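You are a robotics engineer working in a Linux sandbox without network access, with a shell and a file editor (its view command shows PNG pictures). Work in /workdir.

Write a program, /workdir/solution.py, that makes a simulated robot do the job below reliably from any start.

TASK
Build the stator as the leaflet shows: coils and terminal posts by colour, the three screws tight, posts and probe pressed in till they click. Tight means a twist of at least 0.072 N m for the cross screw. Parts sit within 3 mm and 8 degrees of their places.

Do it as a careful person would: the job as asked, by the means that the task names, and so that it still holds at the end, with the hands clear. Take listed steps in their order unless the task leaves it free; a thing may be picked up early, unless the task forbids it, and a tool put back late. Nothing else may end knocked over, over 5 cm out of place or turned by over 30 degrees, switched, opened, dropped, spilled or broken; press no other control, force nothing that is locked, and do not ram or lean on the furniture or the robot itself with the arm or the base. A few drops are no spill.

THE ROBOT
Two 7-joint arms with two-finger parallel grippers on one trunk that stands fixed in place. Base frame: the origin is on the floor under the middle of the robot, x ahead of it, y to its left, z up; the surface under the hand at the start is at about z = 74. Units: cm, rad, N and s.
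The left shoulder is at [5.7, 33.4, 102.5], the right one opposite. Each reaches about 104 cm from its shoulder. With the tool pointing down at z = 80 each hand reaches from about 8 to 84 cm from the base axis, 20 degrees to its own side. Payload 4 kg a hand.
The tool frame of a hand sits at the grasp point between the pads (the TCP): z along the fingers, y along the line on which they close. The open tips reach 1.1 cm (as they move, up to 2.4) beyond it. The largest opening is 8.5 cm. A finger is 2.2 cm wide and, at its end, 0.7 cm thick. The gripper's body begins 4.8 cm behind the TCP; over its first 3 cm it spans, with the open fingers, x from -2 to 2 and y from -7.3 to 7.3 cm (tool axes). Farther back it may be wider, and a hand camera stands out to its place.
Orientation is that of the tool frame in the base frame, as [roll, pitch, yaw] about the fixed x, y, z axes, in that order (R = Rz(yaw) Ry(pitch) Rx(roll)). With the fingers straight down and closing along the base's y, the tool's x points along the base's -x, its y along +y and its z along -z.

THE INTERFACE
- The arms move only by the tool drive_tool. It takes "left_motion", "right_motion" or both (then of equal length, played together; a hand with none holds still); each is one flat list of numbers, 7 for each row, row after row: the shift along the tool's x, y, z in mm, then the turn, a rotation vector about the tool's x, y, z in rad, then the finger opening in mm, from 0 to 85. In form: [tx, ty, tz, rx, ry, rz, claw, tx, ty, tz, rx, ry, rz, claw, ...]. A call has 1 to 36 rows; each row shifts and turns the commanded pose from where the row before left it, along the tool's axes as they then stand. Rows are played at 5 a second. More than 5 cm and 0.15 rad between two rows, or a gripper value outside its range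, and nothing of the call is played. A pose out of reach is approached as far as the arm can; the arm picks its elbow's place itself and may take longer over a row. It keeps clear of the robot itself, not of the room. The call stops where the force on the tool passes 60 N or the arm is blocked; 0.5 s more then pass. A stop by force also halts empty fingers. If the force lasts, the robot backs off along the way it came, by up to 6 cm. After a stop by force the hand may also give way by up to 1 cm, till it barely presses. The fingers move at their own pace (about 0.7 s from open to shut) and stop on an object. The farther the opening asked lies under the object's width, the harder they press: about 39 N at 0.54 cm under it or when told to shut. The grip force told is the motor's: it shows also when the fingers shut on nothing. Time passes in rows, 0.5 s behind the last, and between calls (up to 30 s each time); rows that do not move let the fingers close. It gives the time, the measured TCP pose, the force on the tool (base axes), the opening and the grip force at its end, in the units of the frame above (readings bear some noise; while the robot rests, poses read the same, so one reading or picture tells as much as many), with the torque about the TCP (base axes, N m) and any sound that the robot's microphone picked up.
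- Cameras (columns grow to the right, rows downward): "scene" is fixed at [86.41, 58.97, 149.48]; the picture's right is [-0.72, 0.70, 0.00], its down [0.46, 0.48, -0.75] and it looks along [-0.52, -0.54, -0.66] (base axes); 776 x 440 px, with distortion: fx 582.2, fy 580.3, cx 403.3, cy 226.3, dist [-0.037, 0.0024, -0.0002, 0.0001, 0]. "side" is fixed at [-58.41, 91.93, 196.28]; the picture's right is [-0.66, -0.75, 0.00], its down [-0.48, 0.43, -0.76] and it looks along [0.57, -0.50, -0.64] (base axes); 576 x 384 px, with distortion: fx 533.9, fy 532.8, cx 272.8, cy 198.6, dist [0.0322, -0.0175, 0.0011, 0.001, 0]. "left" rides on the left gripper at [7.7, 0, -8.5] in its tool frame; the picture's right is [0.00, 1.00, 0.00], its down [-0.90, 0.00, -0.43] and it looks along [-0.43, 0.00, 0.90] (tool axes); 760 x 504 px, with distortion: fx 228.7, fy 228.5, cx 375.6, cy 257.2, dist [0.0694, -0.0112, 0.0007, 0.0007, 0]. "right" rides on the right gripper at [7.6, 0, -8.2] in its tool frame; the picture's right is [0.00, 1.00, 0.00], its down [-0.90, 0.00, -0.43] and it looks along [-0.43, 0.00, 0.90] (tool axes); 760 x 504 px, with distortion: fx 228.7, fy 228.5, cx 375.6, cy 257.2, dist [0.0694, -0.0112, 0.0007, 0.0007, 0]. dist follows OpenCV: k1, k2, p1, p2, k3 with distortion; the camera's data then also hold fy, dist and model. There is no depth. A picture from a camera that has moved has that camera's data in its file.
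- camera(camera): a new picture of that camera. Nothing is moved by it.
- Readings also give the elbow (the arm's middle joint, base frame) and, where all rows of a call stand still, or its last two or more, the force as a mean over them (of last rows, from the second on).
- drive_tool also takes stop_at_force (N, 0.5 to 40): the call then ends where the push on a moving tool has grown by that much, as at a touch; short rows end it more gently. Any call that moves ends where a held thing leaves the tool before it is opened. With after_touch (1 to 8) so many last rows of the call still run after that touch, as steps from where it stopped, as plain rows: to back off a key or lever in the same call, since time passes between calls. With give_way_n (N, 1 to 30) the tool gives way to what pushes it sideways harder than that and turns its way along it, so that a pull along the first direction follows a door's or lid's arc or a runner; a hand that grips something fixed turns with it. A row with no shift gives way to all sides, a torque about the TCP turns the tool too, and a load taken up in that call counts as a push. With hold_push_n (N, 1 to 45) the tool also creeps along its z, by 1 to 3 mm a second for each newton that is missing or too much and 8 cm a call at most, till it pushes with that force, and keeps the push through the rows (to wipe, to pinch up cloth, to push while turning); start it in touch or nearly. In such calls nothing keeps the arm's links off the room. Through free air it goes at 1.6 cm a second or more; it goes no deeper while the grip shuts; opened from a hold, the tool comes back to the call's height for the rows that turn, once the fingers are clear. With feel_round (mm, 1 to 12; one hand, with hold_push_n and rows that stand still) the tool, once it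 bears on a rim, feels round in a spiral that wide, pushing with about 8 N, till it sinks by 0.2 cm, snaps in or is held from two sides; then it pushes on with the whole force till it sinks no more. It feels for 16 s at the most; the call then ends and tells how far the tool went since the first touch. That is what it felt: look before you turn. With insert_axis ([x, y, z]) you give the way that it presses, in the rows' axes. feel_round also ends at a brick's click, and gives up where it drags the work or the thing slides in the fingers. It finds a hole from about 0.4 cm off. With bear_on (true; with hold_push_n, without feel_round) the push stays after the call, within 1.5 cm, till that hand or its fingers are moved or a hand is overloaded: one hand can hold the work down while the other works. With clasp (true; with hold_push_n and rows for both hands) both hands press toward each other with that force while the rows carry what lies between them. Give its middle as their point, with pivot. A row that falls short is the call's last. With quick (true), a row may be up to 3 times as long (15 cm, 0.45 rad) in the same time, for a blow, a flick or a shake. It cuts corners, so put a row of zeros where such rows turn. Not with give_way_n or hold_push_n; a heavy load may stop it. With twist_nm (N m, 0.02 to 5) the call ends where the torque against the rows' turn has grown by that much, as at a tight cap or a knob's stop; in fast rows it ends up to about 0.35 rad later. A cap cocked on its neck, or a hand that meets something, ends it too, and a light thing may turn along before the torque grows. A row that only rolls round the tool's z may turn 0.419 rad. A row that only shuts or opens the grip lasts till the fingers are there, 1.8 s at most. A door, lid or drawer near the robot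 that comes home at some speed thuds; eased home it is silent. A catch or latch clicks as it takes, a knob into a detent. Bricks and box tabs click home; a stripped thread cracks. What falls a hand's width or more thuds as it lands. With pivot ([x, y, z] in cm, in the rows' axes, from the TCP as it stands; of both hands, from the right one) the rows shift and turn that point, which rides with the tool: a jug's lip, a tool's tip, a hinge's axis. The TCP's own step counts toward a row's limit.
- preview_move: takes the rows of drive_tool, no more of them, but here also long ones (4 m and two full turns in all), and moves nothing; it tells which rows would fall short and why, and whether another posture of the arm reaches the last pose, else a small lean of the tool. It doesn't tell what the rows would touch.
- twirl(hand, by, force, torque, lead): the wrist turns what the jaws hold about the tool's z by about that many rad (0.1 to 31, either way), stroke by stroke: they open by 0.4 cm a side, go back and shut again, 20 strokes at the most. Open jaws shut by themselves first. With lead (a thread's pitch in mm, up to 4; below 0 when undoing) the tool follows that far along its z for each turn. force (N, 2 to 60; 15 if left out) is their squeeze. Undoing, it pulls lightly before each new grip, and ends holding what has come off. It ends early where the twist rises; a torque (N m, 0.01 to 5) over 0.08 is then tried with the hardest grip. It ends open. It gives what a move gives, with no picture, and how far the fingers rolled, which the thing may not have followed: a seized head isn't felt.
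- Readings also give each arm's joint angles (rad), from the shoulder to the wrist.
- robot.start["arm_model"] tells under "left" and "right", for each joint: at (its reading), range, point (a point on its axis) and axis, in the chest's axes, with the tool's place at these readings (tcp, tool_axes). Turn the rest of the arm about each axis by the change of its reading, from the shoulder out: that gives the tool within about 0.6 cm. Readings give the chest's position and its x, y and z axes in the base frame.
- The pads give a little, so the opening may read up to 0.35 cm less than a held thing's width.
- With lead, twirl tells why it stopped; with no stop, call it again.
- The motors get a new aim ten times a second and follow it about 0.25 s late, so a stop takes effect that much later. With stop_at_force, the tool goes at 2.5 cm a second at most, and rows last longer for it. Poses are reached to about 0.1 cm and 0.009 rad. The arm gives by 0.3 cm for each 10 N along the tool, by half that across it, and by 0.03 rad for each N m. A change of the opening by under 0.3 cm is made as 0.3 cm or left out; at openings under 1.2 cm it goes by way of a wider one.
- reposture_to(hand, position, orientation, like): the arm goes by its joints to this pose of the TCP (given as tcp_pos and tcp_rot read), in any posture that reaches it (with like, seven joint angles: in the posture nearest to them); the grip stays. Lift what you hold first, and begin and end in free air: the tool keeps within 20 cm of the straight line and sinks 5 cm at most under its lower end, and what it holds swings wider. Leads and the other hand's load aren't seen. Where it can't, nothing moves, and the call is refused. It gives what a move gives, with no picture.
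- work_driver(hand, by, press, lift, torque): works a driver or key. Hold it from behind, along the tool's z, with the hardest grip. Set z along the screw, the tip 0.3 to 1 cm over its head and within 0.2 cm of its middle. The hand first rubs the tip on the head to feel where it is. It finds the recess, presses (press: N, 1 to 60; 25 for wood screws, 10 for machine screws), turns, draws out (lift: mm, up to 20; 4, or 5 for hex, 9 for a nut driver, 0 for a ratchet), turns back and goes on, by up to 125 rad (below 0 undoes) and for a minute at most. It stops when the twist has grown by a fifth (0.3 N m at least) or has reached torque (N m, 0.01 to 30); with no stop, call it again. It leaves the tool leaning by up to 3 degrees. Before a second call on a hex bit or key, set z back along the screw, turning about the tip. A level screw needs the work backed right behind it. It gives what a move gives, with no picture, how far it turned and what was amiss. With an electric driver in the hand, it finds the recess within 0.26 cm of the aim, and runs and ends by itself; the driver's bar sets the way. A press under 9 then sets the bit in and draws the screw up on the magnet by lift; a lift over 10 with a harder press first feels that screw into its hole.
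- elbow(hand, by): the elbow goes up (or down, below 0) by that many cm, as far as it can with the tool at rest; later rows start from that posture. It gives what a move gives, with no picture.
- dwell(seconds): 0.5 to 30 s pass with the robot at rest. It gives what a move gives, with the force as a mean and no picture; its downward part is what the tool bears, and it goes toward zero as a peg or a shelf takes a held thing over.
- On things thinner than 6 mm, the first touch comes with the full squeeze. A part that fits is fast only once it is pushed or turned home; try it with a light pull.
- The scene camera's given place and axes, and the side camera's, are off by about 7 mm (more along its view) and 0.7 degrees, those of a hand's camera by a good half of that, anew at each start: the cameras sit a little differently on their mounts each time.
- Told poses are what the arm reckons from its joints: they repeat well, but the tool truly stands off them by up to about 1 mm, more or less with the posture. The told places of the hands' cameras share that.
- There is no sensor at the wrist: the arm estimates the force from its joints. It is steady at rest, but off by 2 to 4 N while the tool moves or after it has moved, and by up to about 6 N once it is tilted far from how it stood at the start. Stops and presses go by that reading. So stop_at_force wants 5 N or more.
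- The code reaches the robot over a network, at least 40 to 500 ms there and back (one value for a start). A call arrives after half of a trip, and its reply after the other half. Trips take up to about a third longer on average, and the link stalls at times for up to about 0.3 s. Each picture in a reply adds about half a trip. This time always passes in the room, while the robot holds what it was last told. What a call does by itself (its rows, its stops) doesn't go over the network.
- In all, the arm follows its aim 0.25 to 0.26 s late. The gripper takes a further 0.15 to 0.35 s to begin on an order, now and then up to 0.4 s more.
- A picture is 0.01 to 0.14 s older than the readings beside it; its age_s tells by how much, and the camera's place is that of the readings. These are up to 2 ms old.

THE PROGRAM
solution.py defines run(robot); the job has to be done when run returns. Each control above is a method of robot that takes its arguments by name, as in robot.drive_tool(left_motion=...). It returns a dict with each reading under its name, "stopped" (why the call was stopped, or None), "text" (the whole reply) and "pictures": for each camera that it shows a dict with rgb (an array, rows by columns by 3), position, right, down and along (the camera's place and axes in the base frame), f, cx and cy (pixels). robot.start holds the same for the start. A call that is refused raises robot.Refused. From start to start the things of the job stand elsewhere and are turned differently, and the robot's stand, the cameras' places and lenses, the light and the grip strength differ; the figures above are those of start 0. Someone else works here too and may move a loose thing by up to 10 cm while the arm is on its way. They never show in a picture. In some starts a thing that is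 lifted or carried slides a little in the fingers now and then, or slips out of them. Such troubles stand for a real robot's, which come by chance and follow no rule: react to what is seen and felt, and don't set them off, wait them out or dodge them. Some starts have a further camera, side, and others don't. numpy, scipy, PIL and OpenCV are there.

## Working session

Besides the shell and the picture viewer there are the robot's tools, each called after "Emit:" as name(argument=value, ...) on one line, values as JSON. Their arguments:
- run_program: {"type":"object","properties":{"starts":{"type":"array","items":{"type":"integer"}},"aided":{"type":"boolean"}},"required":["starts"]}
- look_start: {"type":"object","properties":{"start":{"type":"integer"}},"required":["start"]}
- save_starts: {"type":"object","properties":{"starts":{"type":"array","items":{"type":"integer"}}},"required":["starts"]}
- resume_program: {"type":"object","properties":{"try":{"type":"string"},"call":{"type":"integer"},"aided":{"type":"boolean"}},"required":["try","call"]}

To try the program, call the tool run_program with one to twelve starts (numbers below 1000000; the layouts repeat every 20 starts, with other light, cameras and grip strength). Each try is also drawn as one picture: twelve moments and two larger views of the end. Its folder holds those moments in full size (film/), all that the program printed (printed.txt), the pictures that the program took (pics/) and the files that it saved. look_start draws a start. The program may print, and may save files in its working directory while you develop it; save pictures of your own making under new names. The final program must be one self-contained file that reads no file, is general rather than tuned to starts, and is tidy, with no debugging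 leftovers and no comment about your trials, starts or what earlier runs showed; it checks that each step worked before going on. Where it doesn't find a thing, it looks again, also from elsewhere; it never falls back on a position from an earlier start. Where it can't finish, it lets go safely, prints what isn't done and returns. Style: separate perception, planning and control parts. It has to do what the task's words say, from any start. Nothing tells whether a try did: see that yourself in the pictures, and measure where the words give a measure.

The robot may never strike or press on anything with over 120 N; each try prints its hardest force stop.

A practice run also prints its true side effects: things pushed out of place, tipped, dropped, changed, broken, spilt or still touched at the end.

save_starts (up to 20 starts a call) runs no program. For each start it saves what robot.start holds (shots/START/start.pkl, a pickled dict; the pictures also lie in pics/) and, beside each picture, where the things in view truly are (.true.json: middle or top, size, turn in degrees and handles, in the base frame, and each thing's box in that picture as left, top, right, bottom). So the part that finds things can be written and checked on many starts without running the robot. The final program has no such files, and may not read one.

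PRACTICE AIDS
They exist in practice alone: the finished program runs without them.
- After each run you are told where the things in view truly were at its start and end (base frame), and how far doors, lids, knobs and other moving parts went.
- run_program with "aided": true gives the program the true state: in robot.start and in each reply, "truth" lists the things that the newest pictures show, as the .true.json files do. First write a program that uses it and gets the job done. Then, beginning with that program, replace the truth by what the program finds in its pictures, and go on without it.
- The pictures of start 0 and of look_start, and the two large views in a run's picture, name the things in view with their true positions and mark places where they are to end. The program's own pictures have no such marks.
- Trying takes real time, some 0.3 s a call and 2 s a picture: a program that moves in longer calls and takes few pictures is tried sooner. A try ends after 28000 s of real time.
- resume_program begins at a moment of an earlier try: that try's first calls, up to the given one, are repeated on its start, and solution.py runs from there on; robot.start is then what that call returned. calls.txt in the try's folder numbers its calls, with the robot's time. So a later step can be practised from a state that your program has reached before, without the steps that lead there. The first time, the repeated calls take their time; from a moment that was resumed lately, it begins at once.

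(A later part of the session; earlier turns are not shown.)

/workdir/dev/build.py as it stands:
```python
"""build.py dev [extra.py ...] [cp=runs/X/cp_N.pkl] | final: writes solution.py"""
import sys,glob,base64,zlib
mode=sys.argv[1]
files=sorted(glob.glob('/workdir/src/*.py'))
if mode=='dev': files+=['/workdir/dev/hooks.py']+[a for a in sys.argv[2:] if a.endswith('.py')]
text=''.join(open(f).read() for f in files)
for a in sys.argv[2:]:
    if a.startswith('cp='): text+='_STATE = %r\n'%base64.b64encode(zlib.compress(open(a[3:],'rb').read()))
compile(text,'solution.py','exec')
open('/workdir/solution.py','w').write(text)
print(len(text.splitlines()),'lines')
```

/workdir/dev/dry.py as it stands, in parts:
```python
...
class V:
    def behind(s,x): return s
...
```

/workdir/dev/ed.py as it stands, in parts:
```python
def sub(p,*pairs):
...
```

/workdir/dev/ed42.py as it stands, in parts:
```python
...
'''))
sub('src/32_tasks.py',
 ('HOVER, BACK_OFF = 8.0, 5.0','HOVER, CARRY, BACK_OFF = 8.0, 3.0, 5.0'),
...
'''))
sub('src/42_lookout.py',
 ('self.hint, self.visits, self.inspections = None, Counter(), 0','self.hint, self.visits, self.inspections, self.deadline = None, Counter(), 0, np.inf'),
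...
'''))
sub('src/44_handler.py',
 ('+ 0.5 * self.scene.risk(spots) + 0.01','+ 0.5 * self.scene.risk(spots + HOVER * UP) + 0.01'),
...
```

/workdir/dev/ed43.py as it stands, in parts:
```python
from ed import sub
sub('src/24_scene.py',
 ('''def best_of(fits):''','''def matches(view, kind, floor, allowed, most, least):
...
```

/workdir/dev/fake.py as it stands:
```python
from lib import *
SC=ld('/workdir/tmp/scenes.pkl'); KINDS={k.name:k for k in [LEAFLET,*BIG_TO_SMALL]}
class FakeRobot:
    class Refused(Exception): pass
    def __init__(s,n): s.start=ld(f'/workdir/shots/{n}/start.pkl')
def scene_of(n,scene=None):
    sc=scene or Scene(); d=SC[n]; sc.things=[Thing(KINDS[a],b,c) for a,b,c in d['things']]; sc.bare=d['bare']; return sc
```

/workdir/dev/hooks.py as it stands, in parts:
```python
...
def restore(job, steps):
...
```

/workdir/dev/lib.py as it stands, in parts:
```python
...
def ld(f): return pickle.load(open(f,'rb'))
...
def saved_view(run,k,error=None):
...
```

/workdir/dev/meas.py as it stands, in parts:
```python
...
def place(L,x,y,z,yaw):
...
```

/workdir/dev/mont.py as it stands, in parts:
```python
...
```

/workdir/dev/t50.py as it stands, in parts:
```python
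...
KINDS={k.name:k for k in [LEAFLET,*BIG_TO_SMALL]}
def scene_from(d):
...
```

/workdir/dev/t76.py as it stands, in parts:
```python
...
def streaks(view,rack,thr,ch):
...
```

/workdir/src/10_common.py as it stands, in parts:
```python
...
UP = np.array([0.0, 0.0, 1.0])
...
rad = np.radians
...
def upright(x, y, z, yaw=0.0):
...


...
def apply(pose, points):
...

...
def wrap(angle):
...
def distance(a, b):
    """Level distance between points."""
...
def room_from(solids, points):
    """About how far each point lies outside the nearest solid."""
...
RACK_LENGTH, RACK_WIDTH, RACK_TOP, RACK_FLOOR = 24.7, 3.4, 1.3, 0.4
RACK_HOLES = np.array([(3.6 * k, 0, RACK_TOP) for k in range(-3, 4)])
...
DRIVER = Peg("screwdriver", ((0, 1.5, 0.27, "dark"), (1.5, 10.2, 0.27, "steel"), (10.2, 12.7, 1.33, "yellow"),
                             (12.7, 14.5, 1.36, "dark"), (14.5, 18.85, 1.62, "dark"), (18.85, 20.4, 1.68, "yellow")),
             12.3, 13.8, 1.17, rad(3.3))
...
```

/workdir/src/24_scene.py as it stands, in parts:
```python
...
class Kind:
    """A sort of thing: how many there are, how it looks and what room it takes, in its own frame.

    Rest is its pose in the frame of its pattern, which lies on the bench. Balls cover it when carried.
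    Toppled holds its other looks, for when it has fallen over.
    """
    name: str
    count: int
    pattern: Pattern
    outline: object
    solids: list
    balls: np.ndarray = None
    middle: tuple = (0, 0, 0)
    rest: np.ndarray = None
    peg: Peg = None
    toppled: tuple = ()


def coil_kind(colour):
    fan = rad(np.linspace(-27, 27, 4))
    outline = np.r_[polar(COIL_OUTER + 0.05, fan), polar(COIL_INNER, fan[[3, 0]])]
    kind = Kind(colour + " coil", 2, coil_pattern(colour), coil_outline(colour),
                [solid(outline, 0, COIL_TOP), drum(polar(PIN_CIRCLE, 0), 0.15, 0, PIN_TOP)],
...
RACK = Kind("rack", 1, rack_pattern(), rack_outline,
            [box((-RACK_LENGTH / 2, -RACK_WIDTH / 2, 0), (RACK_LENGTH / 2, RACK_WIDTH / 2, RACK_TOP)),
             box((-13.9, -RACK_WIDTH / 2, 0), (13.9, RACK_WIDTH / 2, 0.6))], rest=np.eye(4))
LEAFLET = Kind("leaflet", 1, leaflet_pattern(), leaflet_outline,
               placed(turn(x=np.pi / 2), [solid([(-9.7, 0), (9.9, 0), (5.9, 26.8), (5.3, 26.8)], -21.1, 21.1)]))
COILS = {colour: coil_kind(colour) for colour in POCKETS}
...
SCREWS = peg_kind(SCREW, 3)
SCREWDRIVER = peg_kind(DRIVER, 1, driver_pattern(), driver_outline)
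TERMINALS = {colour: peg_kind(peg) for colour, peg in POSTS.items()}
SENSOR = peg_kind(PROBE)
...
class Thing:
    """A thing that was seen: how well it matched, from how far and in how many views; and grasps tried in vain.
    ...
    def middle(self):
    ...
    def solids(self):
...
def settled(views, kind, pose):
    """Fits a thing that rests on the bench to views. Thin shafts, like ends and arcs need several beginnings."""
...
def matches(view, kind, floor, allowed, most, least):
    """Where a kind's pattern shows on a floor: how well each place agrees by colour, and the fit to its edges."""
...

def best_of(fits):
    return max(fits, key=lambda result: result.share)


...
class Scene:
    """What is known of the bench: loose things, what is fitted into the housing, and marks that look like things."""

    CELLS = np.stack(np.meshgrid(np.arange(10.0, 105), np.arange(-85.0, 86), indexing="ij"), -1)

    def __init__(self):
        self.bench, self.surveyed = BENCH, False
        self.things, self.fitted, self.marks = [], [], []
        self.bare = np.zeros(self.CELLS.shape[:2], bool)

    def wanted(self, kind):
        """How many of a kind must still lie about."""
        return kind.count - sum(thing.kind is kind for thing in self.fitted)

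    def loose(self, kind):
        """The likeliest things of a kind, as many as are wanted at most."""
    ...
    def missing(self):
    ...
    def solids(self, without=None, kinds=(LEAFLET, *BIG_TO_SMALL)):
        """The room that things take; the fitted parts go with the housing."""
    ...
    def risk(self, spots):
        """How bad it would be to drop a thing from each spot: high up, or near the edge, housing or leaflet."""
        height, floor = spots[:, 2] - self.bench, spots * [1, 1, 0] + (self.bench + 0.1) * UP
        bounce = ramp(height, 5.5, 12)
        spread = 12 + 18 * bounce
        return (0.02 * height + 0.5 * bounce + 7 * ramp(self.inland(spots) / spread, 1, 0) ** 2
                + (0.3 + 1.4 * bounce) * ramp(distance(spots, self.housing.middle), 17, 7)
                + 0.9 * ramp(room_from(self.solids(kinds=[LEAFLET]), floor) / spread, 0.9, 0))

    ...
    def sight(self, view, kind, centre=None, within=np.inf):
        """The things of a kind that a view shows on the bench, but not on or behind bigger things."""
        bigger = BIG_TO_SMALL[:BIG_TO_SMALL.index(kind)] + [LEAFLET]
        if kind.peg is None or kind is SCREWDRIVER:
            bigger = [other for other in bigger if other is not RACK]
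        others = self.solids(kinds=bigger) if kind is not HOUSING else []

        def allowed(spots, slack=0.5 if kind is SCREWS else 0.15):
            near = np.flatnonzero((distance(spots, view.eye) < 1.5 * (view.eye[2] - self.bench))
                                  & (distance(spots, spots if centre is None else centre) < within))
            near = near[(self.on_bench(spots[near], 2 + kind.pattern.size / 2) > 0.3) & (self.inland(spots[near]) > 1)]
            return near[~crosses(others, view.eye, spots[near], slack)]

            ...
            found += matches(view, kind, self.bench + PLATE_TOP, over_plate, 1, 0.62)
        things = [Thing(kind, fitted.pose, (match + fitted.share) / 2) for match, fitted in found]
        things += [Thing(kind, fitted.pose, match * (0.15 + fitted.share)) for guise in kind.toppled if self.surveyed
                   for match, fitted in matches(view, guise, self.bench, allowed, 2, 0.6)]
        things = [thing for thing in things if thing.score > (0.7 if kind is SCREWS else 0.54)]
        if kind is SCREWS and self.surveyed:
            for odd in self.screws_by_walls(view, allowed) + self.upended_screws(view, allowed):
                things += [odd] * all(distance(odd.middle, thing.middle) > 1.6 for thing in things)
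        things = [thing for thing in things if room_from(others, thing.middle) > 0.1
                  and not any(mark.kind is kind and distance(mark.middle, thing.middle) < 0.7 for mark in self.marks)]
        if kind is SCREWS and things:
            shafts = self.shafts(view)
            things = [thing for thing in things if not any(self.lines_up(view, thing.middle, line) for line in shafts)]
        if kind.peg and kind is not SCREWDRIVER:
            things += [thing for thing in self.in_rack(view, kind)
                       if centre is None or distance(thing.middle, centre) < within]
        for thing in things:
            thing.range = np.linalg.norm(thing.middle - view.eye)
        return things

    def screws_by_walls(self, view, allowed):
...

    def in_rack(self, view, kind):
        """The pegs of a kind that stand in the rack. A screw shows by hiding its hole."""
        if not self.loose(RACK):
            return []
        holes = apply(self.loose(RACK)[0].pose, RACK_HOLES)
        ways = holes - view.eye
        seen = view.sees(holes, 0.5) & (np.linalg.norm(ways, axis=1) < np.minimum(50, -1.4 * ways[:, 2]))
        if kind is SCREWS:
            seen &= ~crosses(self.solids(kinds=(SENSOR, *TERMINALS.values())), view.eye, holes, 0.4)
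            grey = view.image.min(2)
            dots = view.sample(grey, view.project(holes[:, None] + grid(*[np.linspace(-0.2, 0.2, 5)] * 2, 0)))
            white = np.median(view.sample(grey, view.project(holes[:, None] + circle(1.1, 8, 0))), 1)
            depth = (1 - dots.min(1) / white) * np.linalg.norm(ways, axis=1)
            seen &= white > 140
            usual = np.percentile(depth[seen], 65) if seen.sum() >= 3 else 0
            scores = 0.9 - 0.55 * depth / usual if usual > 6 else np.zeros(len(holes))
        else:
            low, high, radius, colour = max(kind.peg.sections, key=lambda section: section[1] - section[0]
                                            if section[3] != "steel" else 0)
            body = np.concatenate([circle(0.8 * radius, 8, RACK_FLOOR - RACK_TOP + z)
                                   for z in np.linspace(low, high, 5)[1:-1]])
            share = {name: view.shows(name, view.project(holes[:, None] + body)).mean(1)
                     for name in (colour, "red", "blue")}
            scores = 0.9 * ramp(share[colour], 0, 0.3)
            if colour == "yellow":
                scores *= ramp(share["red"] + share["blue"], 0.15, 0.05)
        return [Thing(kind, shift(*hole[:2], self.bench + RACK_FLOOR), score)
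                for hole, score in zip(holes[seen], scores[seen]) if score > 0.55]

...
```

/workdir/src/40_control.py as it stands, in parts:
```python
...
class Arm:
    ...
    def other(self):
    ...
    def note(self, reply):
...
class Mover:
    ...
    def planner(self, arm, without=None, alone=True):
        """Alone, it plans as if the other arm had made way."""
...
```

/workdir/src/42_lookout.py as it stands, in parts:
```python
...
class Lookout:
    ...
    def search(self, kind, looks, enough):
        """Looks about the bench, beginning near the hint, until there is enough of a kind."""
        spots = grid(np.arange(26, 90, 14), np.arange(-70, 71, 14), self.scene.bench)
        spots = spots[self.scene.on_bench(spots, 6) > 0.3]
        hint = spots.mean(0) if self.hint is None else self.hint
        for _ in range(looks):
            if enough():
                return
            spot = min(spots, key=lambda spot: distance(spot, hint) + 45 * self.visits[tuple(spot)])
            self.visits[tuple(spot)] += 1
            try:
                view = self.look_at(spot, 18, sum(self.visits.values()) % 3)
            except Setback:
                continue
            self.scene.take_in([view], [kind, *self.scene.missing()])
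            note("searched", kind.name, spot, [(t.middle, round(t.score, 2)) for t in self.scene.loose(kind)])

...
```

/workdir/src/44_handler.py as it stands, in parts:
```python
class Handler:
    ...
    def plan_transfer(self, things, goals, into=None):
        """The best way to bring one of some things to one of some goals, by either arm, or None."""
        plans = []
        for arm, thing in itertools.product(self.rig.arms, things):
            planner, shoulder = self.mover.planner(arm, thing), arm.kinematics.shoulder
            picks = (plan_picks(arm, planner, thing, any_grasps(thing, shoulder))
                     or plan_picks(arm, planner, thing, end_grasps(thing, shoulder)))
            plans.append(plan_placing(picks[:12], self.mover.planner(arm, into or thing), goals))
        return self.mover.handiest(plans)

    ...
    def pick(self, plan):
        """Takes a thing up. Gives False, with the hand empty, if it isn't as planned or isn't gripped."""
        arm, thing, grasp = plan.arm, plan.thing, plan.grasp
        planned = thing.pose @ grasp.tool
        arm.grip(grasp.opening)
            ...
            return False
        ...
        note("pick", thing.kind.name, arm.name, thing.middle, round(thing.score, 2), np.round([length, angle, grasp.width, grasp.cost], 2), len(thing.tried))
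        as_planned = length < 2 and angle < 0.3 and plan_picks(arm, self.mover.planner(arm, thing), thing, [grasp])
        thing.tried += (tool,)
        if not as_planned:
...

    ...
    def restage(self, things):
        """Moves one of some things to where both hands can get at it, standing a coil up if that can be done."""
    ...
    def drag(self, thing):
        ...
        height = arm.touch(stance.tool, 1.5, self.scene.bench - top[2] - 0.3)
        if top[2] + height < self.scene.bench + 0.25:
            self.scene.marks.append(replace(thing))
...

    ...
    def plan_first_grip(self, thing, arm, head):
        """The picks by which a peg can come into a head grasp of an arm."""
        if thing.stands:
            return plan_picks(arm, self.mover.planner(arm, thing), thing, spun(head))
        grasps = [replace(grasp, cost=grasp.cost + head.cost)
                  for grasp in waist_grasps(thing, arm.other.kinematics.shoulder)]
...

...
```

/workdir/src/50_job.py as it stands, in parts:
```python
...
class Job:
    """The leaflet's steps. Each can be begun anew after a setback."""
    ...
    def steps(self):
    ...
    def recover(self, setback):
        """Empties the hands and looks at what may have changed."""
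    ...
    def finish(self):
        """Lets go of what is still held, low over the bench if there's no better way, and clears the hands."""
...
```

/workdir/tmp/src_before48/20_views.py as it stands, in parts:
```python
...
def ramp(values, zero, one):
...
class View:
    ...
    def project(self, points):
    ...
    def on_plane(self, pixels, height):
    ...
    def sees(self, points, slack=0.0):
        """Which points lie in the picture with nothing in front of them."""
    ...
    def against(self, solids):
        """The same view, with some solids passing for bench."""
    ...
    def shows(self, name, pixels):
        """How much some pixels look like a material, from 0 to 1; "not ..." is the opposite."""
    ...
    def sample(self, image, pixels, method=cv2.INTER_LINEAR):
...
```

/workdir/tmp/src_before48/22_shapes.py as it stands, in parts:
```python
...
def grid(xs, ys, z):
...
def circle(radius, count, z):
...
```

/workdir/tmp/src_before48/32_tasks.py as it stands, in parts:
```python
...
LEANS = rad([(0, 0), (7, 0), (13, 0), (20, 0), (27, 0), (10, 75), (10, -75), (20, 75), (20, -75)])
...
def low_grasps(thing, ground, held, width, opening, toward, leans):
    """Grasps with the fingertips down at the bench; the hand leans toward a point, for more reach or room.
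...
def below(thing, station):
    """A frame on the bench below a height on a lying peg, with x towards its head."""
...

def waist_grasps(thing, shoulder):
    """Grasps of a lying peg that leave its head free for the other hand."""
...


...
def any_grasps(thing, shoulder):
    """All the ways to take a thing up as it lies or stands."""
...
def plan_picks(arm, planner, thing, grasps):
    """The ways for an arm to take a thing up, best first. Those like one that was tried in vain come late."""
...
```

```bash
cd /workdir && cat dev/lib.py; cat dev/dry.py; ls runs/049_start20 | head -60; ls runs/048_start55 | wc -l
```

```text
import glob,pickle,json,sys,time
sys.path.insert(0,'/workdir/dev')
for _f in sorted(glob.glob('/workdir/src/*.py')): exec(compile(open(_f).read(),_f,'exec'),globals())
from PIL import Image
from mont import mont
np.set_printoptions(precision=3,suppress=True,linewidth=170)
def ld(f): return pickle.load(open(f,'rb'))
def start_view(s,n):
    st=ld(f'/workdir/shots/{s}/start.pkl')
    tool=frame(Rotation.from_euler('xyz',st[n+'_tcp_rot']).as_matrix(),st[n+'_tcp_pos'])
    return View(st['pictures'][n],tool,st[n+'_finger_gap'],Mount())
def start_truth(s):
    seen={}
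    for f in sorted(glob.glob(f'/workdir/shots/{s}/pics/*.true.json')):
        for t in json.load(open(f))['things']: seen[(t['name'],tuple(t['centre']))]=t
    return list(seen.values())
def old_view(f,mount):
    d=ld(f); return View(d['pic'],frame(d['R'],d['p']),d['gap'],mount)
def overlay(view,points,size=500,pad=10,window=None,colours=None,r=1.2):
    """points: list of arrays of world points"""
    uvs=[view.project(p) for p in points]
    if window is None:
        al=np.concatenate(uvs); lo=al.min(0)-pad;hi=al.max(0)+pad
    else: lo,hi=np.array(window[:2],float),np.array(window[2:],float)
    s=size/max(hi-lo); wh=np.ceil((hi-lo)*s).astype(int) if window is not None else (size,size)
    if window is None: lo=(lo+hi)/2-size/s/2
    im=cv2.warpAffine(np.clip(view.image,0,255).astype(np.uint8),np.array([[s,0,-lo[0]*s],[0,s,-lo[1]*s]]),tuple(map(int,wh)),flags=cv2.INTER_CUBIC)
    cols=colours or [(255,0,255),(0,255,255),(255,128,0),(0,0,0),(255,255,255),(255,0,0),(0,0,255)]
    for k,uv in enumerate(uvs):
        for p in (uv-lo)*s:
            if np.abs(p).max()<5000: cv2.circle(im,(int(p[0]*16),int(p[1]*16)),int(r*16),cols[k%len(cols)],-1,cv2.LINE_AA,4)
    return Image.fromarray(im)
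def outline_points(view,outline,pose):
    e=outline(apply(inverse(pose),view.eye));p=apply(pose,e.points);return p[view.sees(p)]
def pattern_points(pattern,pose): return [apply(pose,p) for _,p in pattern.marks]
def run_dir(n): return sorted(glob.glob(f'/workdir/runs/{n:03d}_*'))[0] if isinstance(n,int) else n
def saved_view(run,k,error=None):
    d=ld(f'{run_dir(run)}/v{k:03d}.pkl');pic=dict(d['pic']);pic['rgb']=cv2.imdecode(pic['rgb'],1)
    m=Mount();m.gains=d.get('gains',m.gains);m.error=d['error'] if error is None else np.array(error,float)
    v=View(pic,*d["hands"][0],m).behind(placed(d["hands"][1][0],hand_solids(d["hands"][1][1])));v.hands=d["hands"];v.truth=d['truth'];v.arm=d['arm'];return v
def crop(v,window=(230,120,530,380),size=450): return overlay(v,[],size,window=window)
SURVEYS={int(d.split('start')[1]):d for d in glob.glob('/workdir/runs/02[01]_start*')}
SURVEYS.update({7:'/workdir/runs/023_start7',14:'/workdir/runs/023_start14'})
def survey(s,calibrated=True):
    vs=[saved_view(SURVEYS[s],k) for k in range(1,9)]
    for g in (vs[:4],vs[4:]):
        m=Mount()
        for v in g: v.mount=m
        if calibrated:
            calibrate_colours(g);calibrate_by_pads(g[::2])
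    return vs
def all_truth(vs):
    return list({(t['name'],tuple(t['centre'])):t for v in vs for t in v.truth}.values())
def scatter(groups,title,size=330,lim=(0,1,0,1)):
    im=np.full((size,size,3),255,np.uint8)
    for t in np.linspace(0,1,11):
        cv2.line(im,(int(t*(size-1)),0),(int(t*(size-1)),size),(225,225,225));cv2.line(im,(0,int(t*(size-1))),(size,int(t*(size-1))),(225,225,225))
    for pts,c in groups:
        for x,y in pts: cv2.circle(im,(int((x-lim[0])/(lim[1]-lim[0])*(size-1)),int((1-(y-lim[2])/(lim[3]-lim[2]))*(size-1))),2,c,-1)
    cv2.putText(im,title,(5,15),0,.5,(0,0,0));cv2.rectangle(im,(0,0),(size-1,size-1),(0,0,0));return Image.fromarray(im)
"""Kinematic dry run of the whole job on surveyed layouts (no pictures, no physics): dry.py layouts..."""
from fake import *
import lib
LOG=[]
def _note(*a):
    if a[0] in ('pick','SETBACK','put down','aim','SETBACK in recovery'): LOG.append(a)
lib.note=_note; lib.note_truth=lambda *a:None
class Kin(FakeRobot):
    def __init__(s,n):
        super().__init__(n); s.t=0
    def bind(s,rig): s.rig=rig; s.state={a.name:[a.pose.copy(),a.joints.copy(),a.gap] for a in rig.arms}
    def reply(s,**k):
        r=dict(stopped=None,text='',**k)
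        for n,(p,q,g) in s.state.items():
            with warnings.catch_warnings():
                warnings.simplefilter('ignore'); e=Rotation.from_matrix(p[:3,:3]).as_euler('xyz')
            r.update({n+'_tcp_pos':p[:3,3],n+'_tcp_rot':e,n+'_joint angles':q,n+'_ft_force':[0,0,0],n+'_finger_gap':g})
        return r
    def drive_tool(s,left_motion=None,right_motion=None,**o):
        n='left' if left_motion else 'right'; st=s.state[n]; arm=getattr(s.rig,n)
        for row in np.reshape(left_motion or right_motion,(-1,7)):
            assert np.linalg.norm(row[:3])<=50 and np.linalg.norm(row[3:6])<=.15
            st[0]=st[0]@shift(*row[:3]/10)@turn(*row[3:6]); q,ok=arm.kinematics.solve(st[0],st[1],8); st[1]=q[0]; s.t+=.2
            if not ok[0]: LOG.append(('SHORT',n,st[0][:3,3].round()))
        if not arm.load: st[2]=row[6]/10
        s.t+=.7
        if 'give_way_n' in o: s.rig.clicks+=1
        return s.reply()
    def reposture_to(s,hand,position,orientation,like):
        st=s.state[hand]; s.t+=1.1+2.8*np.abs(st[1]-like).max(); st[0]=frame(Rotation.from_euler('xyz',orientation).as_matrix(),position); st[1]=np.array(like); return s.reply()
    def work_driver(s,**k): s.t+=80; r=s.reply(turned=20); r['stopped']='twist'; return r
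def close_on(self,g): w=g.width; self.claw=max(w-.8,0); self.gap=self.rig.robot.state[self.name][2]=w; return True
def touch(self,tool,first,last,up=None): self.glide(tool,1.0); self.rig.robot.t+=4; return 0.0
Arm.close_on=close_on; Arm.touch=touch
class V:
    def behind(s,x): return s
Arm.look=lambda s:V()
Lookout.confirm=lambda s,v,t:True; Lookout.check_load=lambda s,a:None; lib.Job.lower_peg=staticmethod(lambda a,t,d:(a.glide(t),True)[1]); Lookout.check_housing=lambda s,v:None; Lookout.check_seat=lambda s,*a:None; Lookout.review_housing=lambda s:None
def follow(s,t): s.scene.things.append(Thing(t.kind,upright(*t.middle[:2],74,1.0)@t.kind.rest))
Lookout.find_head=Lookout.find; Lookout.follow=follow; Lookout.search=lambda *a:None
lib.bit_in_view=lambda v,p:Fit(p,1,None)
def dry(n,change=None):
    LOG.clear(); t=time.time(); r=Kin(n); job=Job(r); r.bind(job.rig); scene_of(n,job.scene)
    if change: change(job.scene)
    for a in job.rig.arms: a.grip(2.0); job.mover.park(a)
    steps=job.steps()[1:]; lib.TRIES=2
    while steps and job.attempt(*steps[0]): steps.pop(0)
    out=[]
    for a in LOG:
        if a[0]=='pick': out.append(a[1].replace(' coil','C').replace(' post','P').replace('screwdriver','DRV')[-4:].strip()+a[2][0].upper())
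        elif a[0]=='put down': out.append('(down)')
        elif a[0]=='aim': out.append(f'<{a[3]:.0f}>')
        else: out.append(str(a))
    print(n,f'sim {r.t:.0f} cpu {time.time()-t:.0f}','LEFT '+steps[0][0] if steps else 'ok',' '.join(out)[:700],flush=True)
if __name__=='__main__':
    for n in sys.argv[1:]: dry(int(n))
calls.txt
cp_101.pkl
cp_48.pkl
cp_84.pkl
film
film.png
hops.txt
log.txt
pics
printed.txt
solution.py
v001.pkl
v002.pkl
v003.pkl
v004.pkl
v005.pkl
v006.pkl
v007.pkl
v008.pkl
v009.pkl
v010.pkl
v011.pkl
v012.pkl
v013.pkl
v014.pkl
v015.pkl
v016.pkl
v017.pkl
v018.pkl
v019.pkl
v020.pkl
v021.pkl
v022.pkl
v023.pkl
v024.pkl
152
```

```bash
cd /workdir/dev && cat > e1.py <<'EOF'
from ed import sub
sub('src/24_scene.py',
('''def best_of(fits):''','''def streaks(view, rack):
    """Where dim streaks as long as a screw show on the rack's top: frames there, with x along each."""
    lengths, top = np.arange(-11.9, 12, 0.1), rack[2, 3] + RACK_TOP
    spots = apply(rack, grid(lengths, np.arange(-1.4, 1.45, 0.1), RACK_TOP + 0.15)).reshape(len(lengths), -1, 3)
    pixels = view.project(spots)
    plain = (view.sees(spots, 0.3) & (np.linalg.norm(spots - view.eye, axis=-1) < 30)
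             & (distance(view.on_plane(pixels, top)[..., None, :], apply(rack, RACK_HOLES)).min(-1) > 0.45)
             & (view.shows("bench", pixels) < 0.3))
    if plain.sum() < 300:
        return []
    grey = view.sample(view.image, pixels)[..., 1]
    dim = np.where(plain, 1 - grey / np.percentile(grey[plain], 70), 0)
    count, patches = cv2.connectedComponents((cv2.GaussianBlur(dim, (0, 0), 1.2) > 0.09).astype(np.uint8))
    places = []
    for patch in (patches == k for k in range(1, count)):
        points, weights = spots[patch][:, :2], np.maximum(dim[patch], 1e-3)
        if 12 < weights.sum() < 130 and view.shows("steel", pixels[patch]).mean() > 0.6:
            squares, axes = np.linalg.eigh(np.cov(points.T, aweights=weights))
            if 0.31 < np.sqrt(squares[1]) < 0.8:
                places.append(upright(*np.average(points, 0, weights), top, np.arctan2(*axes[::-1, 1])))
    return places


def best_of(fits):'''),
('''        self.things, self.fitted, self.marks = [], [], []
''','''        self.things, self.fitted, self.marks, self.strays = [], [], [], set()
'''),
('''    """What is known of the bench: loose things, what is fitted into the housing, and marks that look like things."""
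''','''    """What is known of the bench: loose things, what is fitted into the housing, and marks that look like things.

    Strays are the kinds that have had to be searched for; they may lie in odd places.
    """
'''),
('''        things = [thing for thing in things if room_from(others, thing.middle) > 0.1
                  and not any(mark.kind is kind and distance(mark.middle, thing.middle) < 0.7 for mark in self.marks)]
''','''        perched = self.on_rack(view, kind) if kind.is_small and kind in self.strays and self.loose(RACK) else []
        things = [thing for thing in things + perched if room_from(others, thing.middle) > 0.1
                  and not any(mark.kind is kind and distance(mark.middle, thing.middle) < 0.7 for mark in self.marks)]
'''),
('''        if kind.peg and kind is not SCREWDRIVER:
            things += [thing for thing in self.in_rack(view, kind)
                       if centre is None or distance(thing.middle, centre) < within]
        for thing in things:
            thing.range = np.linalg.norm(thing.middle - view.eye)
        return things
''','''        if kind.is_small and self.loose(RACK):
            things += [thing for thing in self.in_rack(view, kind)
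                       if all(distance(thing.middle, other.middle) > 0.4 + kind.peg.length / 2 for other in perched)]
        for thing in things:
            thing.range = np.linalg.norm(thing.middle - view.eye)
        return [thing for thing in things if centre is None or distance(thing.middle, centre) < within]
'''),
('''        if kind.peg is None or kind is SCREWDRIVER:
            bigger''','''        if not kind.is_small:
            bigger'''),
('''        if not self.loose(RACK):
            return []
        holes = apply''','''        holes = apply'''),
('''    def in_rack(self, view, kind):''','''    def on_rack(self, view, kind):
        """The pegs of a kind that lie on top of the rack."""
        rack = self.loose(RACK)[0]
        if kind is SCREWS:
            found = settled([view], RACK, rack.pose)
            view = view.behind(self.solids(kinds=(SCREWDRIVER, SENSOR, *TERMINALS.values(), *COILS.values())))
            return [Thing(kind, place @ kind.rest, 0.72) for place in streaks(view, found.pose) if found.share > 0.5]
        found = matches(view.against(rack.solids), kind, rack.pose[2, 3] + RACK_TOP,
                        lambda spots: room_from(rack.solids, spots - 1.5 * UP) < 1.5, 1, 0.7)
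        return [Thing(kind, fitted.pose, (match + fitted.share) / 2) for match, fitted in found if fitted.share > 0.55
                and room_from(rack.solids, apply(fitted.pose, kind.middle) - 1.5 * UP) < 0.3]

    def is_perched(self, thing):
        """Whether a thing lies on top of the rack."""
        return thing.kind.is_small and not thing.stands and thing.middle[2] > self.bench + RACK_TOP

    def in_rack(self, view, kind):'''),
('''    toppled: tuple = ()

''','''    toppled: tuple = ()

    @property
    def is_small(self):
        return self.peg is not None and self.peg is not DRIVER

'''),
('''        """How bad it would be to drop a thing from each spot: high up, or near the edge, housing or leaflet."""''',
'''        """How bad it would be to drop a thing from each spot: high up, or near the edge, housing, rack or leaflet."""'''),
('''                + 0.9 * ramp(room_from(self.solids(kinds=[LEAFLET]), floor) / spread, 0.9, 0))''',
'''                + 0.6 * ramp(room_from(self.solids(kinds=[RACK]), floor), 6, 2)
                + 0.9 * ramp(room_from(self.solids(kinds=[LEAFLET]), floor) / spread, 0.9, 0))'''),
)
sub('src/42_lookout.py',
('''            self.visits[tuple(spot)] += 1
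''','''            self.visits[tuple(spot)] += 1
            self.scene.strays.add(kind)
'''))
sub('src/32_tasks.py',
('''def waist_grasps(thing, shoulder):''','''def middle_grasps(thing, shoulder):
    """Wide grasps across a peg's middle, for when it isn't sure how the peg lies."""
    peg = thing.kind.peg
    return [replace(grasp, slack=0.4, lengthwise=True)
            for grasp in low_grasps(thing, below(thing, peg.length / 2), [peg.middle], 2 * peg.radius,
                                    peg.radius + 1.9, shoulder, LEANS)]


def waist_grasps(thing, shoulder):'''))
sub('src/44_handler.py',
('''            picks = (plan_picks(arm, planner, thing, any_grasps(thing, shoulder))
''','''            grasps = middle_grasps if self.scene.is_perched(thing) else any_grasps
            picks = (plan_picks(arm, planner, thing, grasps(thing, shoulder))
'''),
('''        if top[2] + height < self.scene.bench + 0.25:''','''        if top[2] + height < self.scene.bench + RACK_TOP * self.scene.is_perched(thing) + 0.25:'''),
('''        """The picks by which a peg can come into a head grasp of an arm."""
''','''        """The picks by which a peg can come into a head grasp of an arm."""
        if self.scene.is_perched(thing):
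            return []
'''))
EOF
python e1.py && cat > t78.py <<'EOF'
from t50 import *
import collections
def names(kind): return {'screw':'cross screw'}.get(kind.name,kind.name)
tot=collections.Counter(); errs=collections.defaultdict(list)
for d in sorted(glob.glob('/workdir/runs/049_start*')):
    sc=scene_from(d); st=ld(sorted(glob.glob(d+'/cp_*.pkl'),key=lambda f:int(f.split('cp_')[1][:-4]))[-1])
    sc.things=[Thing(**{**t,'kind':KINDS[t['kind']]}) for t in st['things']]
    for f in sorted(glob.glob(d+'/v*.pkl')):
        k=int(f[-7:-4])
        if k<9: continue
        v=saved_view(d,k); rack=sc.loose(RACK)[0].pose
        if not (np.linalg.norm(apply(rack,RACK_HOLES)-v.eye,axis=1)<30).any(): continue
        for kind in (SCREWS,SENSOR,*TERMINALS.values()):
            fs=sc.on_rack(v,kind)
            key=kind.name.split()[0] if kind not in (SCREWS,SENSOR) else None
            ts=[t for t in v.truth if (t['name']=='cross screw' if kind is SCREWS else 'probe' in t['name'] if kind is SENSOR else t['name'].startswith(key) and 'post' in t['name']) and 75.3<t['centre'][2]<77.5 and t['tilt']>45]
            for t in ts:
                c=np.array(t['centre'])
                if 14<np.linalg.norm(c-v.eye)<27 and v.sees(c[None]+circle(1.2,8,0),0.2).all():
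                    b=min(fs,key=lambda b:distance(b.middle,c),default=None)
                    ok=b is not None and distance(b.middle,c)<1
                    tot[kind.name[-4:],ok]+=1
                    if ok: errs[kind.name[-4:]].append((distance(b.middle,c),abs(np.degrees(wrap(2*(np.arctan2(*b.pose[1::-1,2])-rad(t['yaw'])))/2))))
            for b in fs:
                if not any(distance(t['centre'],b.middle)<1.2 for t in ts):
                    t=min(v.truth,key=lambda t:distance(t['centre'],b.middle))
                    print('FALSE',d[-2:],k,kind.name,b.middle.round(1),round(b.score,2),t['name'],round(distance(t['centre'],b.middle),1),t['tilt'])
print(tot)
for k,e in errs.items(): print(k,np.percentile(e,[50,75,90,100],axis=0).T)
EOF
time python t78.py
```

```text
FALSE 20 16 screw [ 52.5 -30.2  75.6] 0.72 red terminal post 1.5 0
FALSE 20 17 screw [ 53.1 -30.8  75.6] 0.72 red terminal post 0.8 0
FALSE 20 19 screw [ 52.9 -34.   75.6] 0.72 yellow terminal post 1.2 0
FALSE 20 19 screw [ 53.1 -30.9  75.6] 0.72 red terminal post 0.7 0
FALSE 20 20 screw [ 52.8 -34.1  75.7] 0.72 yellow terminal post 1.1 0
FALSE 20 20 screw [ 53.  -30.9  75.7] 0.72 red terminal post 0.7 0
FALSE 20 21 screw [ 52.9 -34.   75.7] 0.72 yellow terminal post 1.2 0
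FALSE 20 21 screw [ 53.  -30.8  75.7] 0.72 red terminal post 0.8 0
FALSE 20 22 screw [ 53.  -30.8  75.6] 0.72 red terminal post 0.8 0
FALSE 21 15 screw [ 63.  -29.1  75.6] 0.72 red terminal post 1.1 0
FALSE 21 16 screw [ 62.8 -29.3  75.6] 0.72 red terminal post 0.9 0
FALSE 21 17 screw [ 62.9 -29.3  75.6] 0.72 red terminal post 0.9 0
FALSE 21 18 screw [ 62.5 -29.2  75.6] 0.72 red terminal post 1.1 0
FALSE 21 19 screw [ 62.7 -29.3  75.6] 0.72 red terminal post 1.0 0
FALSE 21 23 screw [ 63.  -24.8  75.6] 0.72 blue terminal post 0.9 90
FALSE 21 24 screw [ 63.9 -24.3  75.6] 0.72 blue terminal post 1.5 90
FALSE 21 26 screw [ 62.8 -29.1  75.6] 0.72 red terminal post 1.1 0
FALSE 21 28 screw [ 62.9 -29.3  75.6] 0.72 red terminal post 0.9 0
FALSE 24 15 screw [ 48.1 -25.6  75.6] 0.72 cross screw 5.6 81
FALSE 24 22 screw [ 49.  -20.1  75.7] 0.72 temperature probe 1.0 91
FALSE 33 23 screw [ 48.5 -34.1  75.6] 0.72 temperature probe 0.4 91
FALSE 35 23 screw [ 52.5 -18.3  75.6] 0.72 red terminal post 3.4 90
FALSE 37 15 screw [ 62.4 -22.2  75.6] 0.72 blue terminal post 1.0 0
FALSE 37 22 screw [ 61.7 -16.8  75.6] 0.72 cross screw 1.6 81
FALSE 38 23 screw [ 61.7 -30.8  75.6] 0.72 red terminal post 1.9 90
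FALSE 39 27 screw [ 61.8 -19.6  75.7] 0.72 cross screw 5.0 81
Counter({('crew', np.True_): 67, ('post', np.True_): 28, ('robe', np.True_): 7, ('robe', False): 5, ('crew', False): 3})
crew [[ 0.179  0.265  0.41   0.479]
 [57.263 63.581 74.525 86.345]]
post [[ 0.062  0.096  0.123  0.149]
 [89.736 89.869 89.944 89.976]]
robe [[ 0.104  0.107  0.114  0.123]
 [89.022 89.353 89.667 89.714]]
real	1m42.565s
user	1m38.106s
sys	0m4.717s
```

```bash
cd /workdir/dev && cat > t79.py <<'EOF'
from t50 import *
rows=ld('/workdir/tmp/rackviews.pkl'); scs={}
def sc_of(d):
    if d not in scs: scs[d]=scene_from(d)
    return scs[d]
for r in rows:
    t=r['t']
    if 'probe' not in t['name'] or r['range']<14 or t['tilt']<45: continue
    kind=SENSOR
    v=saved_view(r['d'],r['k']); sc=sc_of(r['d']); rack=sc.loose(RACK)[0]; c=np.array(t['centre'])
    out=[]
    for over in (0,1):
        w=v.against(rack.solids)
        if over: w.screens=v.screens
        f=matches(w,kind,rack.pose[2,3]+RACK_TOP,lambda s:room_from(rack.solids,s-1.5*UP)<1.5,1,0.28)
        m,ff=f[0] if f else (0,None)
        out.append(f"m{m:.2f} s{ff.share if ff else 0:.2f} d{distance(apply(ff.pose,kind.middle),c) if ff else 9:.1f} room {room_from(rack.solids, apply(ff.pose, kind.middle) - 1.5 * UP) if ff else 9:.2f}")
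    print(r['d'][-2:],r['k'],f"r{r['range']:.0f}",c.round(1),out)
EOF
python t79.py
```

```text
24 19 r27 [ 48.2 -20.8  75.9] ['m0.79 s0.74 d0.2 room -0.49', 'm0.79 s0.74 d0.2 room -0.49']
24 20 r23 [ 48.2 -20.8  75.9] ['m0.77 s0.80 d0.1 room -0.49', 'm0.77 s0.80 d0.1 room -0.49']
24 21 r28 [ 48.2 -20.8  75.9] ['m0.77 s0.81 d0.1 room -0.49', 'm0.77 s0.81 d0.1 room -0.49']
24 22 r22 [ 48.2 -20.8  75.9] ['m0.77 s0.76 d0.0 room -0.49', 'm0.77 s0.76 d0.0 room -0.49']
24 23 r28 [ 48.2 -20.8  75.9] ['m0.82 s0.82 d0.1 room -0.50', 'm0.82 s0.82 d0.1 room -0.50']
24 24 r21 [ 48.2 -20.8  75.9] ['m0.79 s0.72 d0.2 room -0.49', 'm0.79 s0.72 d0.2 room -0.49']
24 25 r28 [ 48.2 -20.8  75.9] ['m0.78 s0.69 d0.2 room -0.49', 'm0.78 s0.69 d0.2 room -0.49']
24 26 r20 [ 48.2 -20.8  75.9] ['m0.81 s0.73 d0.1 room -0.49', 'm0.81 s0.72 d0.1 room -0.49']
24 27 r28 [ 48.2 -20.8  75.9] ['m0.82 s0.76 d0.1 room -0.49', 'm0.82 s0.76 d0.1 room -0.49']
24 28 r21 [ 48.2 -20.8  75.9] ['m0.77 s0.58 d0.1 room -0.49', 'm0.77 s0.56 d0.1 room -0.49']
24 29 r27 [ 48.2 -20.8  75.9] ['m0.78 s0.82 d0.1 room -0.49', 'm0.78 s0.81 d0.1 room -0.49']
24 30 r19 [ 48.2 -20.8  75.9] ['m0.80 s0.74 d0.1 room -0.49', 'm0.80 s0.74 d0.1 room -0.49']
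33 19 r27 [ 48.3 -33.7  75.9] ['m0.84 s0.79 d0.0 room -0.49', 'm0.84 s0.79 d0.0 room -0.49']
33 20 r22 [ 48.3 -33.7  75.9] ['m0.85 s0.80 d0.0 room -0.50', 'm0.85 s0.78 d0.0 room -0.50']
33 21 r30 [ 48.3 -33.7  75.9] ['m0.85 s0.84 d0.1 room -0.50', 'm0.85 s0.83 d0.1 room -0.49']
33 23 r28 [ 48.3 -33.7  75.9] ['m0.85 s0.82 d0.0 room -0.49', 'm0.85 s0.83 d0.0 room -0.49']
33 24 r21 [ 48.3 -33.7  75.9] ['m0.85 s0.72 d0.0 room -0.49', 'm0.85 s0.71 d0.0 room -0.49']
33 25 r27 [ 48.3 -33.7  75.9] ['m0.85 s0.83 d0.1 room -0.49', 'm0.85 s0.83 d0.1 room -0.49']
33 26 r19 [ 48.3 -33.7  75.9] ['m0.85 s0.81 d0.1 room -0.49', 'm0.85 s0.81 d0.1 room -0.49']
```

```bash
cd /workdir/dev && cat > e1.py <<'EOF'
from ed import sub
sub('src/24_scene.py',
('''            view = view.behind(self.solids(kinds=(SCREWDRIVER, SENSOR, *TERMINALS.values(), *COILS.values())))
            return [Thing(kind, place @ kind.rest, 0.72) for place in streaks(view, found.pose) if found.share > 0.5]
''','''            others = self.solids(kinds=(SCREWDRIVER, SENSOR, *TERMINALS.values(), *COILS.values()))
            return [Thing(kind, place @ kind.rest, 0.72) for place in streaks(view.behind(others), found.pose)
                    if found.share > 0.5 and room_from(others, place[:3, 3] + 0.5 * UP) > 0.9]
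'''))
sub('src/44_handler.py',
('''        as_planned = length < 2 and angle < 0.3 and plan_picks(arm, self.mover.planner(arm, thing), thing, [grasp])
''','''        as_planned = (length < 2 and angle < (0.8 if grasp.lengthwise else 0.3)
                      and plan_picks(arm, self.mover.planner(arm, thing), thing, [grasp]))
'''))
EOF
python e1.py; cat > exp/e21.py <<'EOF'


def run(robot):
    """Fetch what lies on the rack."""
    job = Job(robot)
    restore(job, job.steps())
    sc = job.scene
    for kind in sc.missing():
        job.lookout.hint, job.lookout.visits = sc.loose(RACK)[0].middle, Counter()
        for _ in range(9):
            try:
                job.lookout.search(kind, 4, lambda: kind not in sc.missing() or any(map(sc.is_perched, sc.loose(kind))))
                perched = [t for t in sc.loose(kind) if sc.is_perched(t)]
                note("STATE", kind.name, [(t.middle, t.stands) for t in sc.loose(kind)])
                if perched:
                    job.handler.restage(perched)
                elif kind not in sc.missing():
                    break
            except Setback as s:
                note("SETBACK", s)
                job.recover(s)
    job.finish()
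EOF
cd /workdir; for s in 20 21 24 33 35 37 38 39; do echo $s $(ls runs/049_start$s | grep cp_) $(grep -c LAID runs/049_start$s/log.txt); done; python dev/build.py dev dev/exp/e21.py cp=runs/049_start24/$(ls runs/049_start24 | grep cp_ | sort -t_ -k2 -n | tail -1)
```

```text
20 cp_101.pkl cp_48.pkl cp_84.pkl 2
21 cp_104.pkl cp_129.pkl cp_48.pkl 3
24 cp_119.pkl cp_144.pkl cp_50.pkl 3
33 cp_101.pkl cp_118.pkl cp_48.pkl 2
35 cp_108.pkl cp_133.pkl cp_51.pkl 3
37 cp_106.pkl cp_48.pkl cp_89.pkl 2
38 cp_124.pkl cp_47.pkl cp_99.pkl 3
39 cp_107.pkl cp_132.pkl cp_50.pkl 3
3144 lines
```

Emit:
resume_program(try="049_start24", call=144, aided=true)

```text
start 24: the program ran to its end; ended at 503 s after 60 calls; force stops 0; side effects: none; picture: runs/050_start24/film.png
truly, at the start (base frame, cm): stator housing middle [34.0, 9.2, 77.3], turned 179.0 degrees; red stator coil middle [38.6, 28.3, 77.1], turned 100.0 degrees; yellow stator coil middle [52.5, 20.2, 77.1], turned 53.0 degrees; blue stator coil middle [34.3, 35.7, 77.1], turned 140.0 degrees; red stator coil middle [49.4, 34.7, 77.1], turned -53.0 degrees; yellow stator coil middle [50.7, 12.4, 77.1], turned -73.0 degrees; blue stator coil middle [27.9, 23.2, 77.1], turned 156.0 degrees; connection ring middle [31.3, -20.8, 74.9], turned 10.0 degrees; cross screw middle [45.9, 0.3, 74.3], turned 18.0 degrees; cross screw middle [48.8, 1.4, 74.3], turned -111.0 degrees; cross screw middle [53.1, -23.3, 74.3], turned -134.0 degrees; red terminal post middle [59.8, -24.3, 74.7], turned -73.0 degrees; yellow terminal post middle [41.5, -22.1, 74.7], turned -96.0 degrees; blue terminal post middle [59.2, -19.2, 74.7], turned -87.0 degrees; temperature probe middle [61.2, -34.0, 74.7], turned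 -58.0 degrees; cross screwdriver middle [32.7, -31.9, 75.5], turned -2.0 degrees
truly, at the end (base frame, cm): stator housing middle [34.0, 9.2, 77.3], turned 179.0 degrees; red stator coil middle [38.6, 28.3, 77.1], turned 100.0 degrees; yellow stator coil middle [52.5, 20.2, 77.1], turned 53.0 degrees; blue stator coil middle [34.3, 35.7, 77.1], turned 140.0 degrees; red stator coil middle [49.4, 34.7, 77.1], turned -53.0 degrees; yellow stator coil middle [50.7, 12.4, 77.1], turned -73.0 degrees; blue stator coil middle [27.9, 23.2, 77.1], turned 156.0 degrees; connection ring middle [31.3, -20.8, 74.9], turned 10.0 degrees; cross screw middle [41.6, -19.6, 74.3], turned 86.0 degrees; cross screw middle [48.8, 1.4, 74.3], turned -111.0 degrees; cross screw middle [41.9, -15.2, 74.3], turned -60.0 degrees; red terminal post middle [35.8, -3.0, 74.7], turned -90.0 degrees; yellow terminal post middle [41.5, -22.1, 74.7], turned -96.0 degrees; blue terminal post middle [59.2, -19.2, 74.7], turned -87.0 degrees; temperature probe middle [39.9, -6.9, 74.7], turned 153.0 degrees; cross screwdriver middle [32.7, -31.9, 75.5], turned -2.0 degrees
```

```bash
cd /workdir; cut -c1-200 runs/050_start24/log.txt | head -70; python dev/build.py dev dev/exp/e21.py cp=runs/049_start21/cp_129.pkl
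```

```text
[146 t=380 v1] searched probe [ 54.   -28.    74.03] [(array([ 48.25, -20.82,  75.99]), np.float64(0.79))]
[146 t=380 v1] STATE probe [(array([ 48.25, -20.82,  75.99]), np.False_)]
[149 t=393 v2] pick probe right [ 48.25 -20.83  76.01] 0.75 [0.02 0.04 1.4  0.  ] 0
[155 t=406 v2]    drive_tool: stopped in row 10 (right hand): the force on the tool changed by as much as was asked | 
[156 t=408 v2] gripped True -0.12 1.37 [ 0.2 -3.4  3.2]
[161 t=416 v2]    drive_tool: stopped in row 12 (right hand): the force on the tool changed by as much as was asked | 
[161 t=416 v2] put down -0.01 [40.02 -7.   74.72]
[164 t=420 v2] STATE probe [(array([40.  , -7.  , 74.73]), np.False_)]
[166 t=425 v3] searched red post [ 54.   -28.    74.03] [(array([ 48.75, -14.45,  76.02]), np.float64(0.8))]
[166 t=425 v3] STATE red post [(array([ 48.75, -14.45,  76.02]), np.False_)]
[169 t=436 v4] pick red post right [ 48.79 -14.36  76.01] 0.83 [0.1  0.09 1.4  0.  ] 0
[173 t=448 v4]    drive_tool: stopped in row 9 (right hand): the force on the tool changed by as much as was asked | 
[174 t=449 v4] gripped True -0.13 1.33 [-0.7 -2.2  1.7]
[180 t=458 v4]    drive_tool: stopped in row 10 (right hand): the force on the tool changed by as much as was asked | 
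[180 t=458 v4] put down -0.0 [35.98 -3.01 74.73]
[183 t=462 v4] STATE red post [(array([36.  , -3.  , 74.73]), np.False_)]
[185 t=464 v5] searched screw [ 54.   -28.    74.03] [(array([ 41.62, -19.79,  74.36]), np.float64(0.97)), (array([48.62,  1.22, 74.33]), np.float64(0.94)), (array([ 48.38, -28.21,  75.66]), 0.72)]
[185 t=464 v5] STATE screw [(array([ 41.62, -19.79,  74.36]), np.False_), (array([48.62,  1.22, 74.33]), np.False_), (array([ 48.38, -28.21,  75.66]), np.False_)]
[188 t=474 v6] pick screw right [ 48.29 -28.19  75.68] 0.72 [0.09 0.1  0.86 0.24] 0
[194 t=486 v6]    drive_tool: stopped in row 10 (right hand): the force on the tool changed by as much as was asked | 
[195 t=487 v6] gripped True -0.17 0.87 [-0.2 -1.2  1.4]
[200 t=496 v6]    drive_tool: stopped in row 11 (right hand): the force on the tool changed by as much as was asked | 
[200 t=496 v6] put down -0.01 [ 42.05 -15.03  74.35]
[203 t=500 v6] STATE screw [(array([ 42.  , -15.  ,  74.37]), np.False_), (array([ 41.62, -19.79,  74.36]), np.False_), (array([48.62,  1.22, 74.33]), np.False_)]
3144 lines
```

Emit:
resume_program(try="049_start21", call=129, aided=true)

```text
start 21: the program ran to its end; ended at 577 s after 110 calls; force stops 0; side effects: none; picture: runs/051_start21/film.png
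truly, at the start (base frame, cm): stator housing middle [57.5, 10.5, 77.3], turned 82.0 degrees; red stator coil middle [37.7, 19.1, 77.1], turned 167.0 degrees; yellow stator coil middle [67.7, 33.3, 77.1], turned -82.0 degrees; blue stator coil middle [39.4, 36.8, 77.1], turned 17.0 degrees; red stator coil middle [65.8, 40.9, 77.1], turned 110.0 degrees; yellow stator coil middle [56.0, 25.1, 77.1], turned -18.0 degrees; blue stator coil middle [51.1, 31.7, 77.1], turned 61.0 degrees; connection ring middle [41.8, -8.2, 74.9], turned 16.0 degrees; cross screw middle [57.1, -10.6, 74.4], turned -111.0 degrees; cross screw middle [57.5, -17.2, 74.3], turned -54.0 degrees; cross screw middle [69.6, -24.9, 74.3], turned 50.0 degrees; red terminal post middle [63.0, -30.2, 76.1], turned -139.0 degrees; yellow terminal post middle [75.5, -25.0, 74.7], turned 152.0 degrees; blue terminal post middle [68.0, -31.6, 74.7], turned 118.0 degrees; temperature probe middle [55.2, -36.3, 74.7], turned 60.0 degrees; cross screwdriver middle [47.8, -27.3, 75.5], turned -1.0 degrees
truly, at the end (base frame, cm): stator housing middle [57.5, 10.5, 77.3], turned 82.0 degrees; red stator coil middle [37.7, 19.1, 77.1], turned 167.0 degrees; yellow stator coil middle [67.7, 33.3, 77.1], turned -82.0 degrees; blue stator coil middle [39.4, 36.8, 77.1], turned 17.0 degrees; red stator coil middle [65.8, 40.9, 77.1], turned 110.0 degrees; yellow stator coil middle [56.0, 25.1, 77.1], turned -18.0 degrees; blue stator coil middle [51.1, 31.7, 77.1], turned 61.0 degrees; connection ring middle [41.8, -8.2, 74.9], turned 16.0 degrees; cross screw middle [57.1, -10.6, 74.4], turned -111.0 degrees; cross screw middle [44.0, 9.2, 74.3], turned 33.0 degrees; cross screw middle [52.1, -9.3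, 74.3], turned -175.0 degrees; red terminal post middle [63.0, -30.2, 76.1], turned -139.0 degrees; yellow terminal post middle [75.5, -25.0, 74.7], turned 152.0 degrees; blue terminal post middle [54.0, -3.0, 74.7], turned -30.0 degrees; temperature probe middle [55.2, -36.3, 74.7], turned 60.0 degrees; cross screwdriver middle [47.8, -27.3, 75.5], turned -1.0 degrees
```

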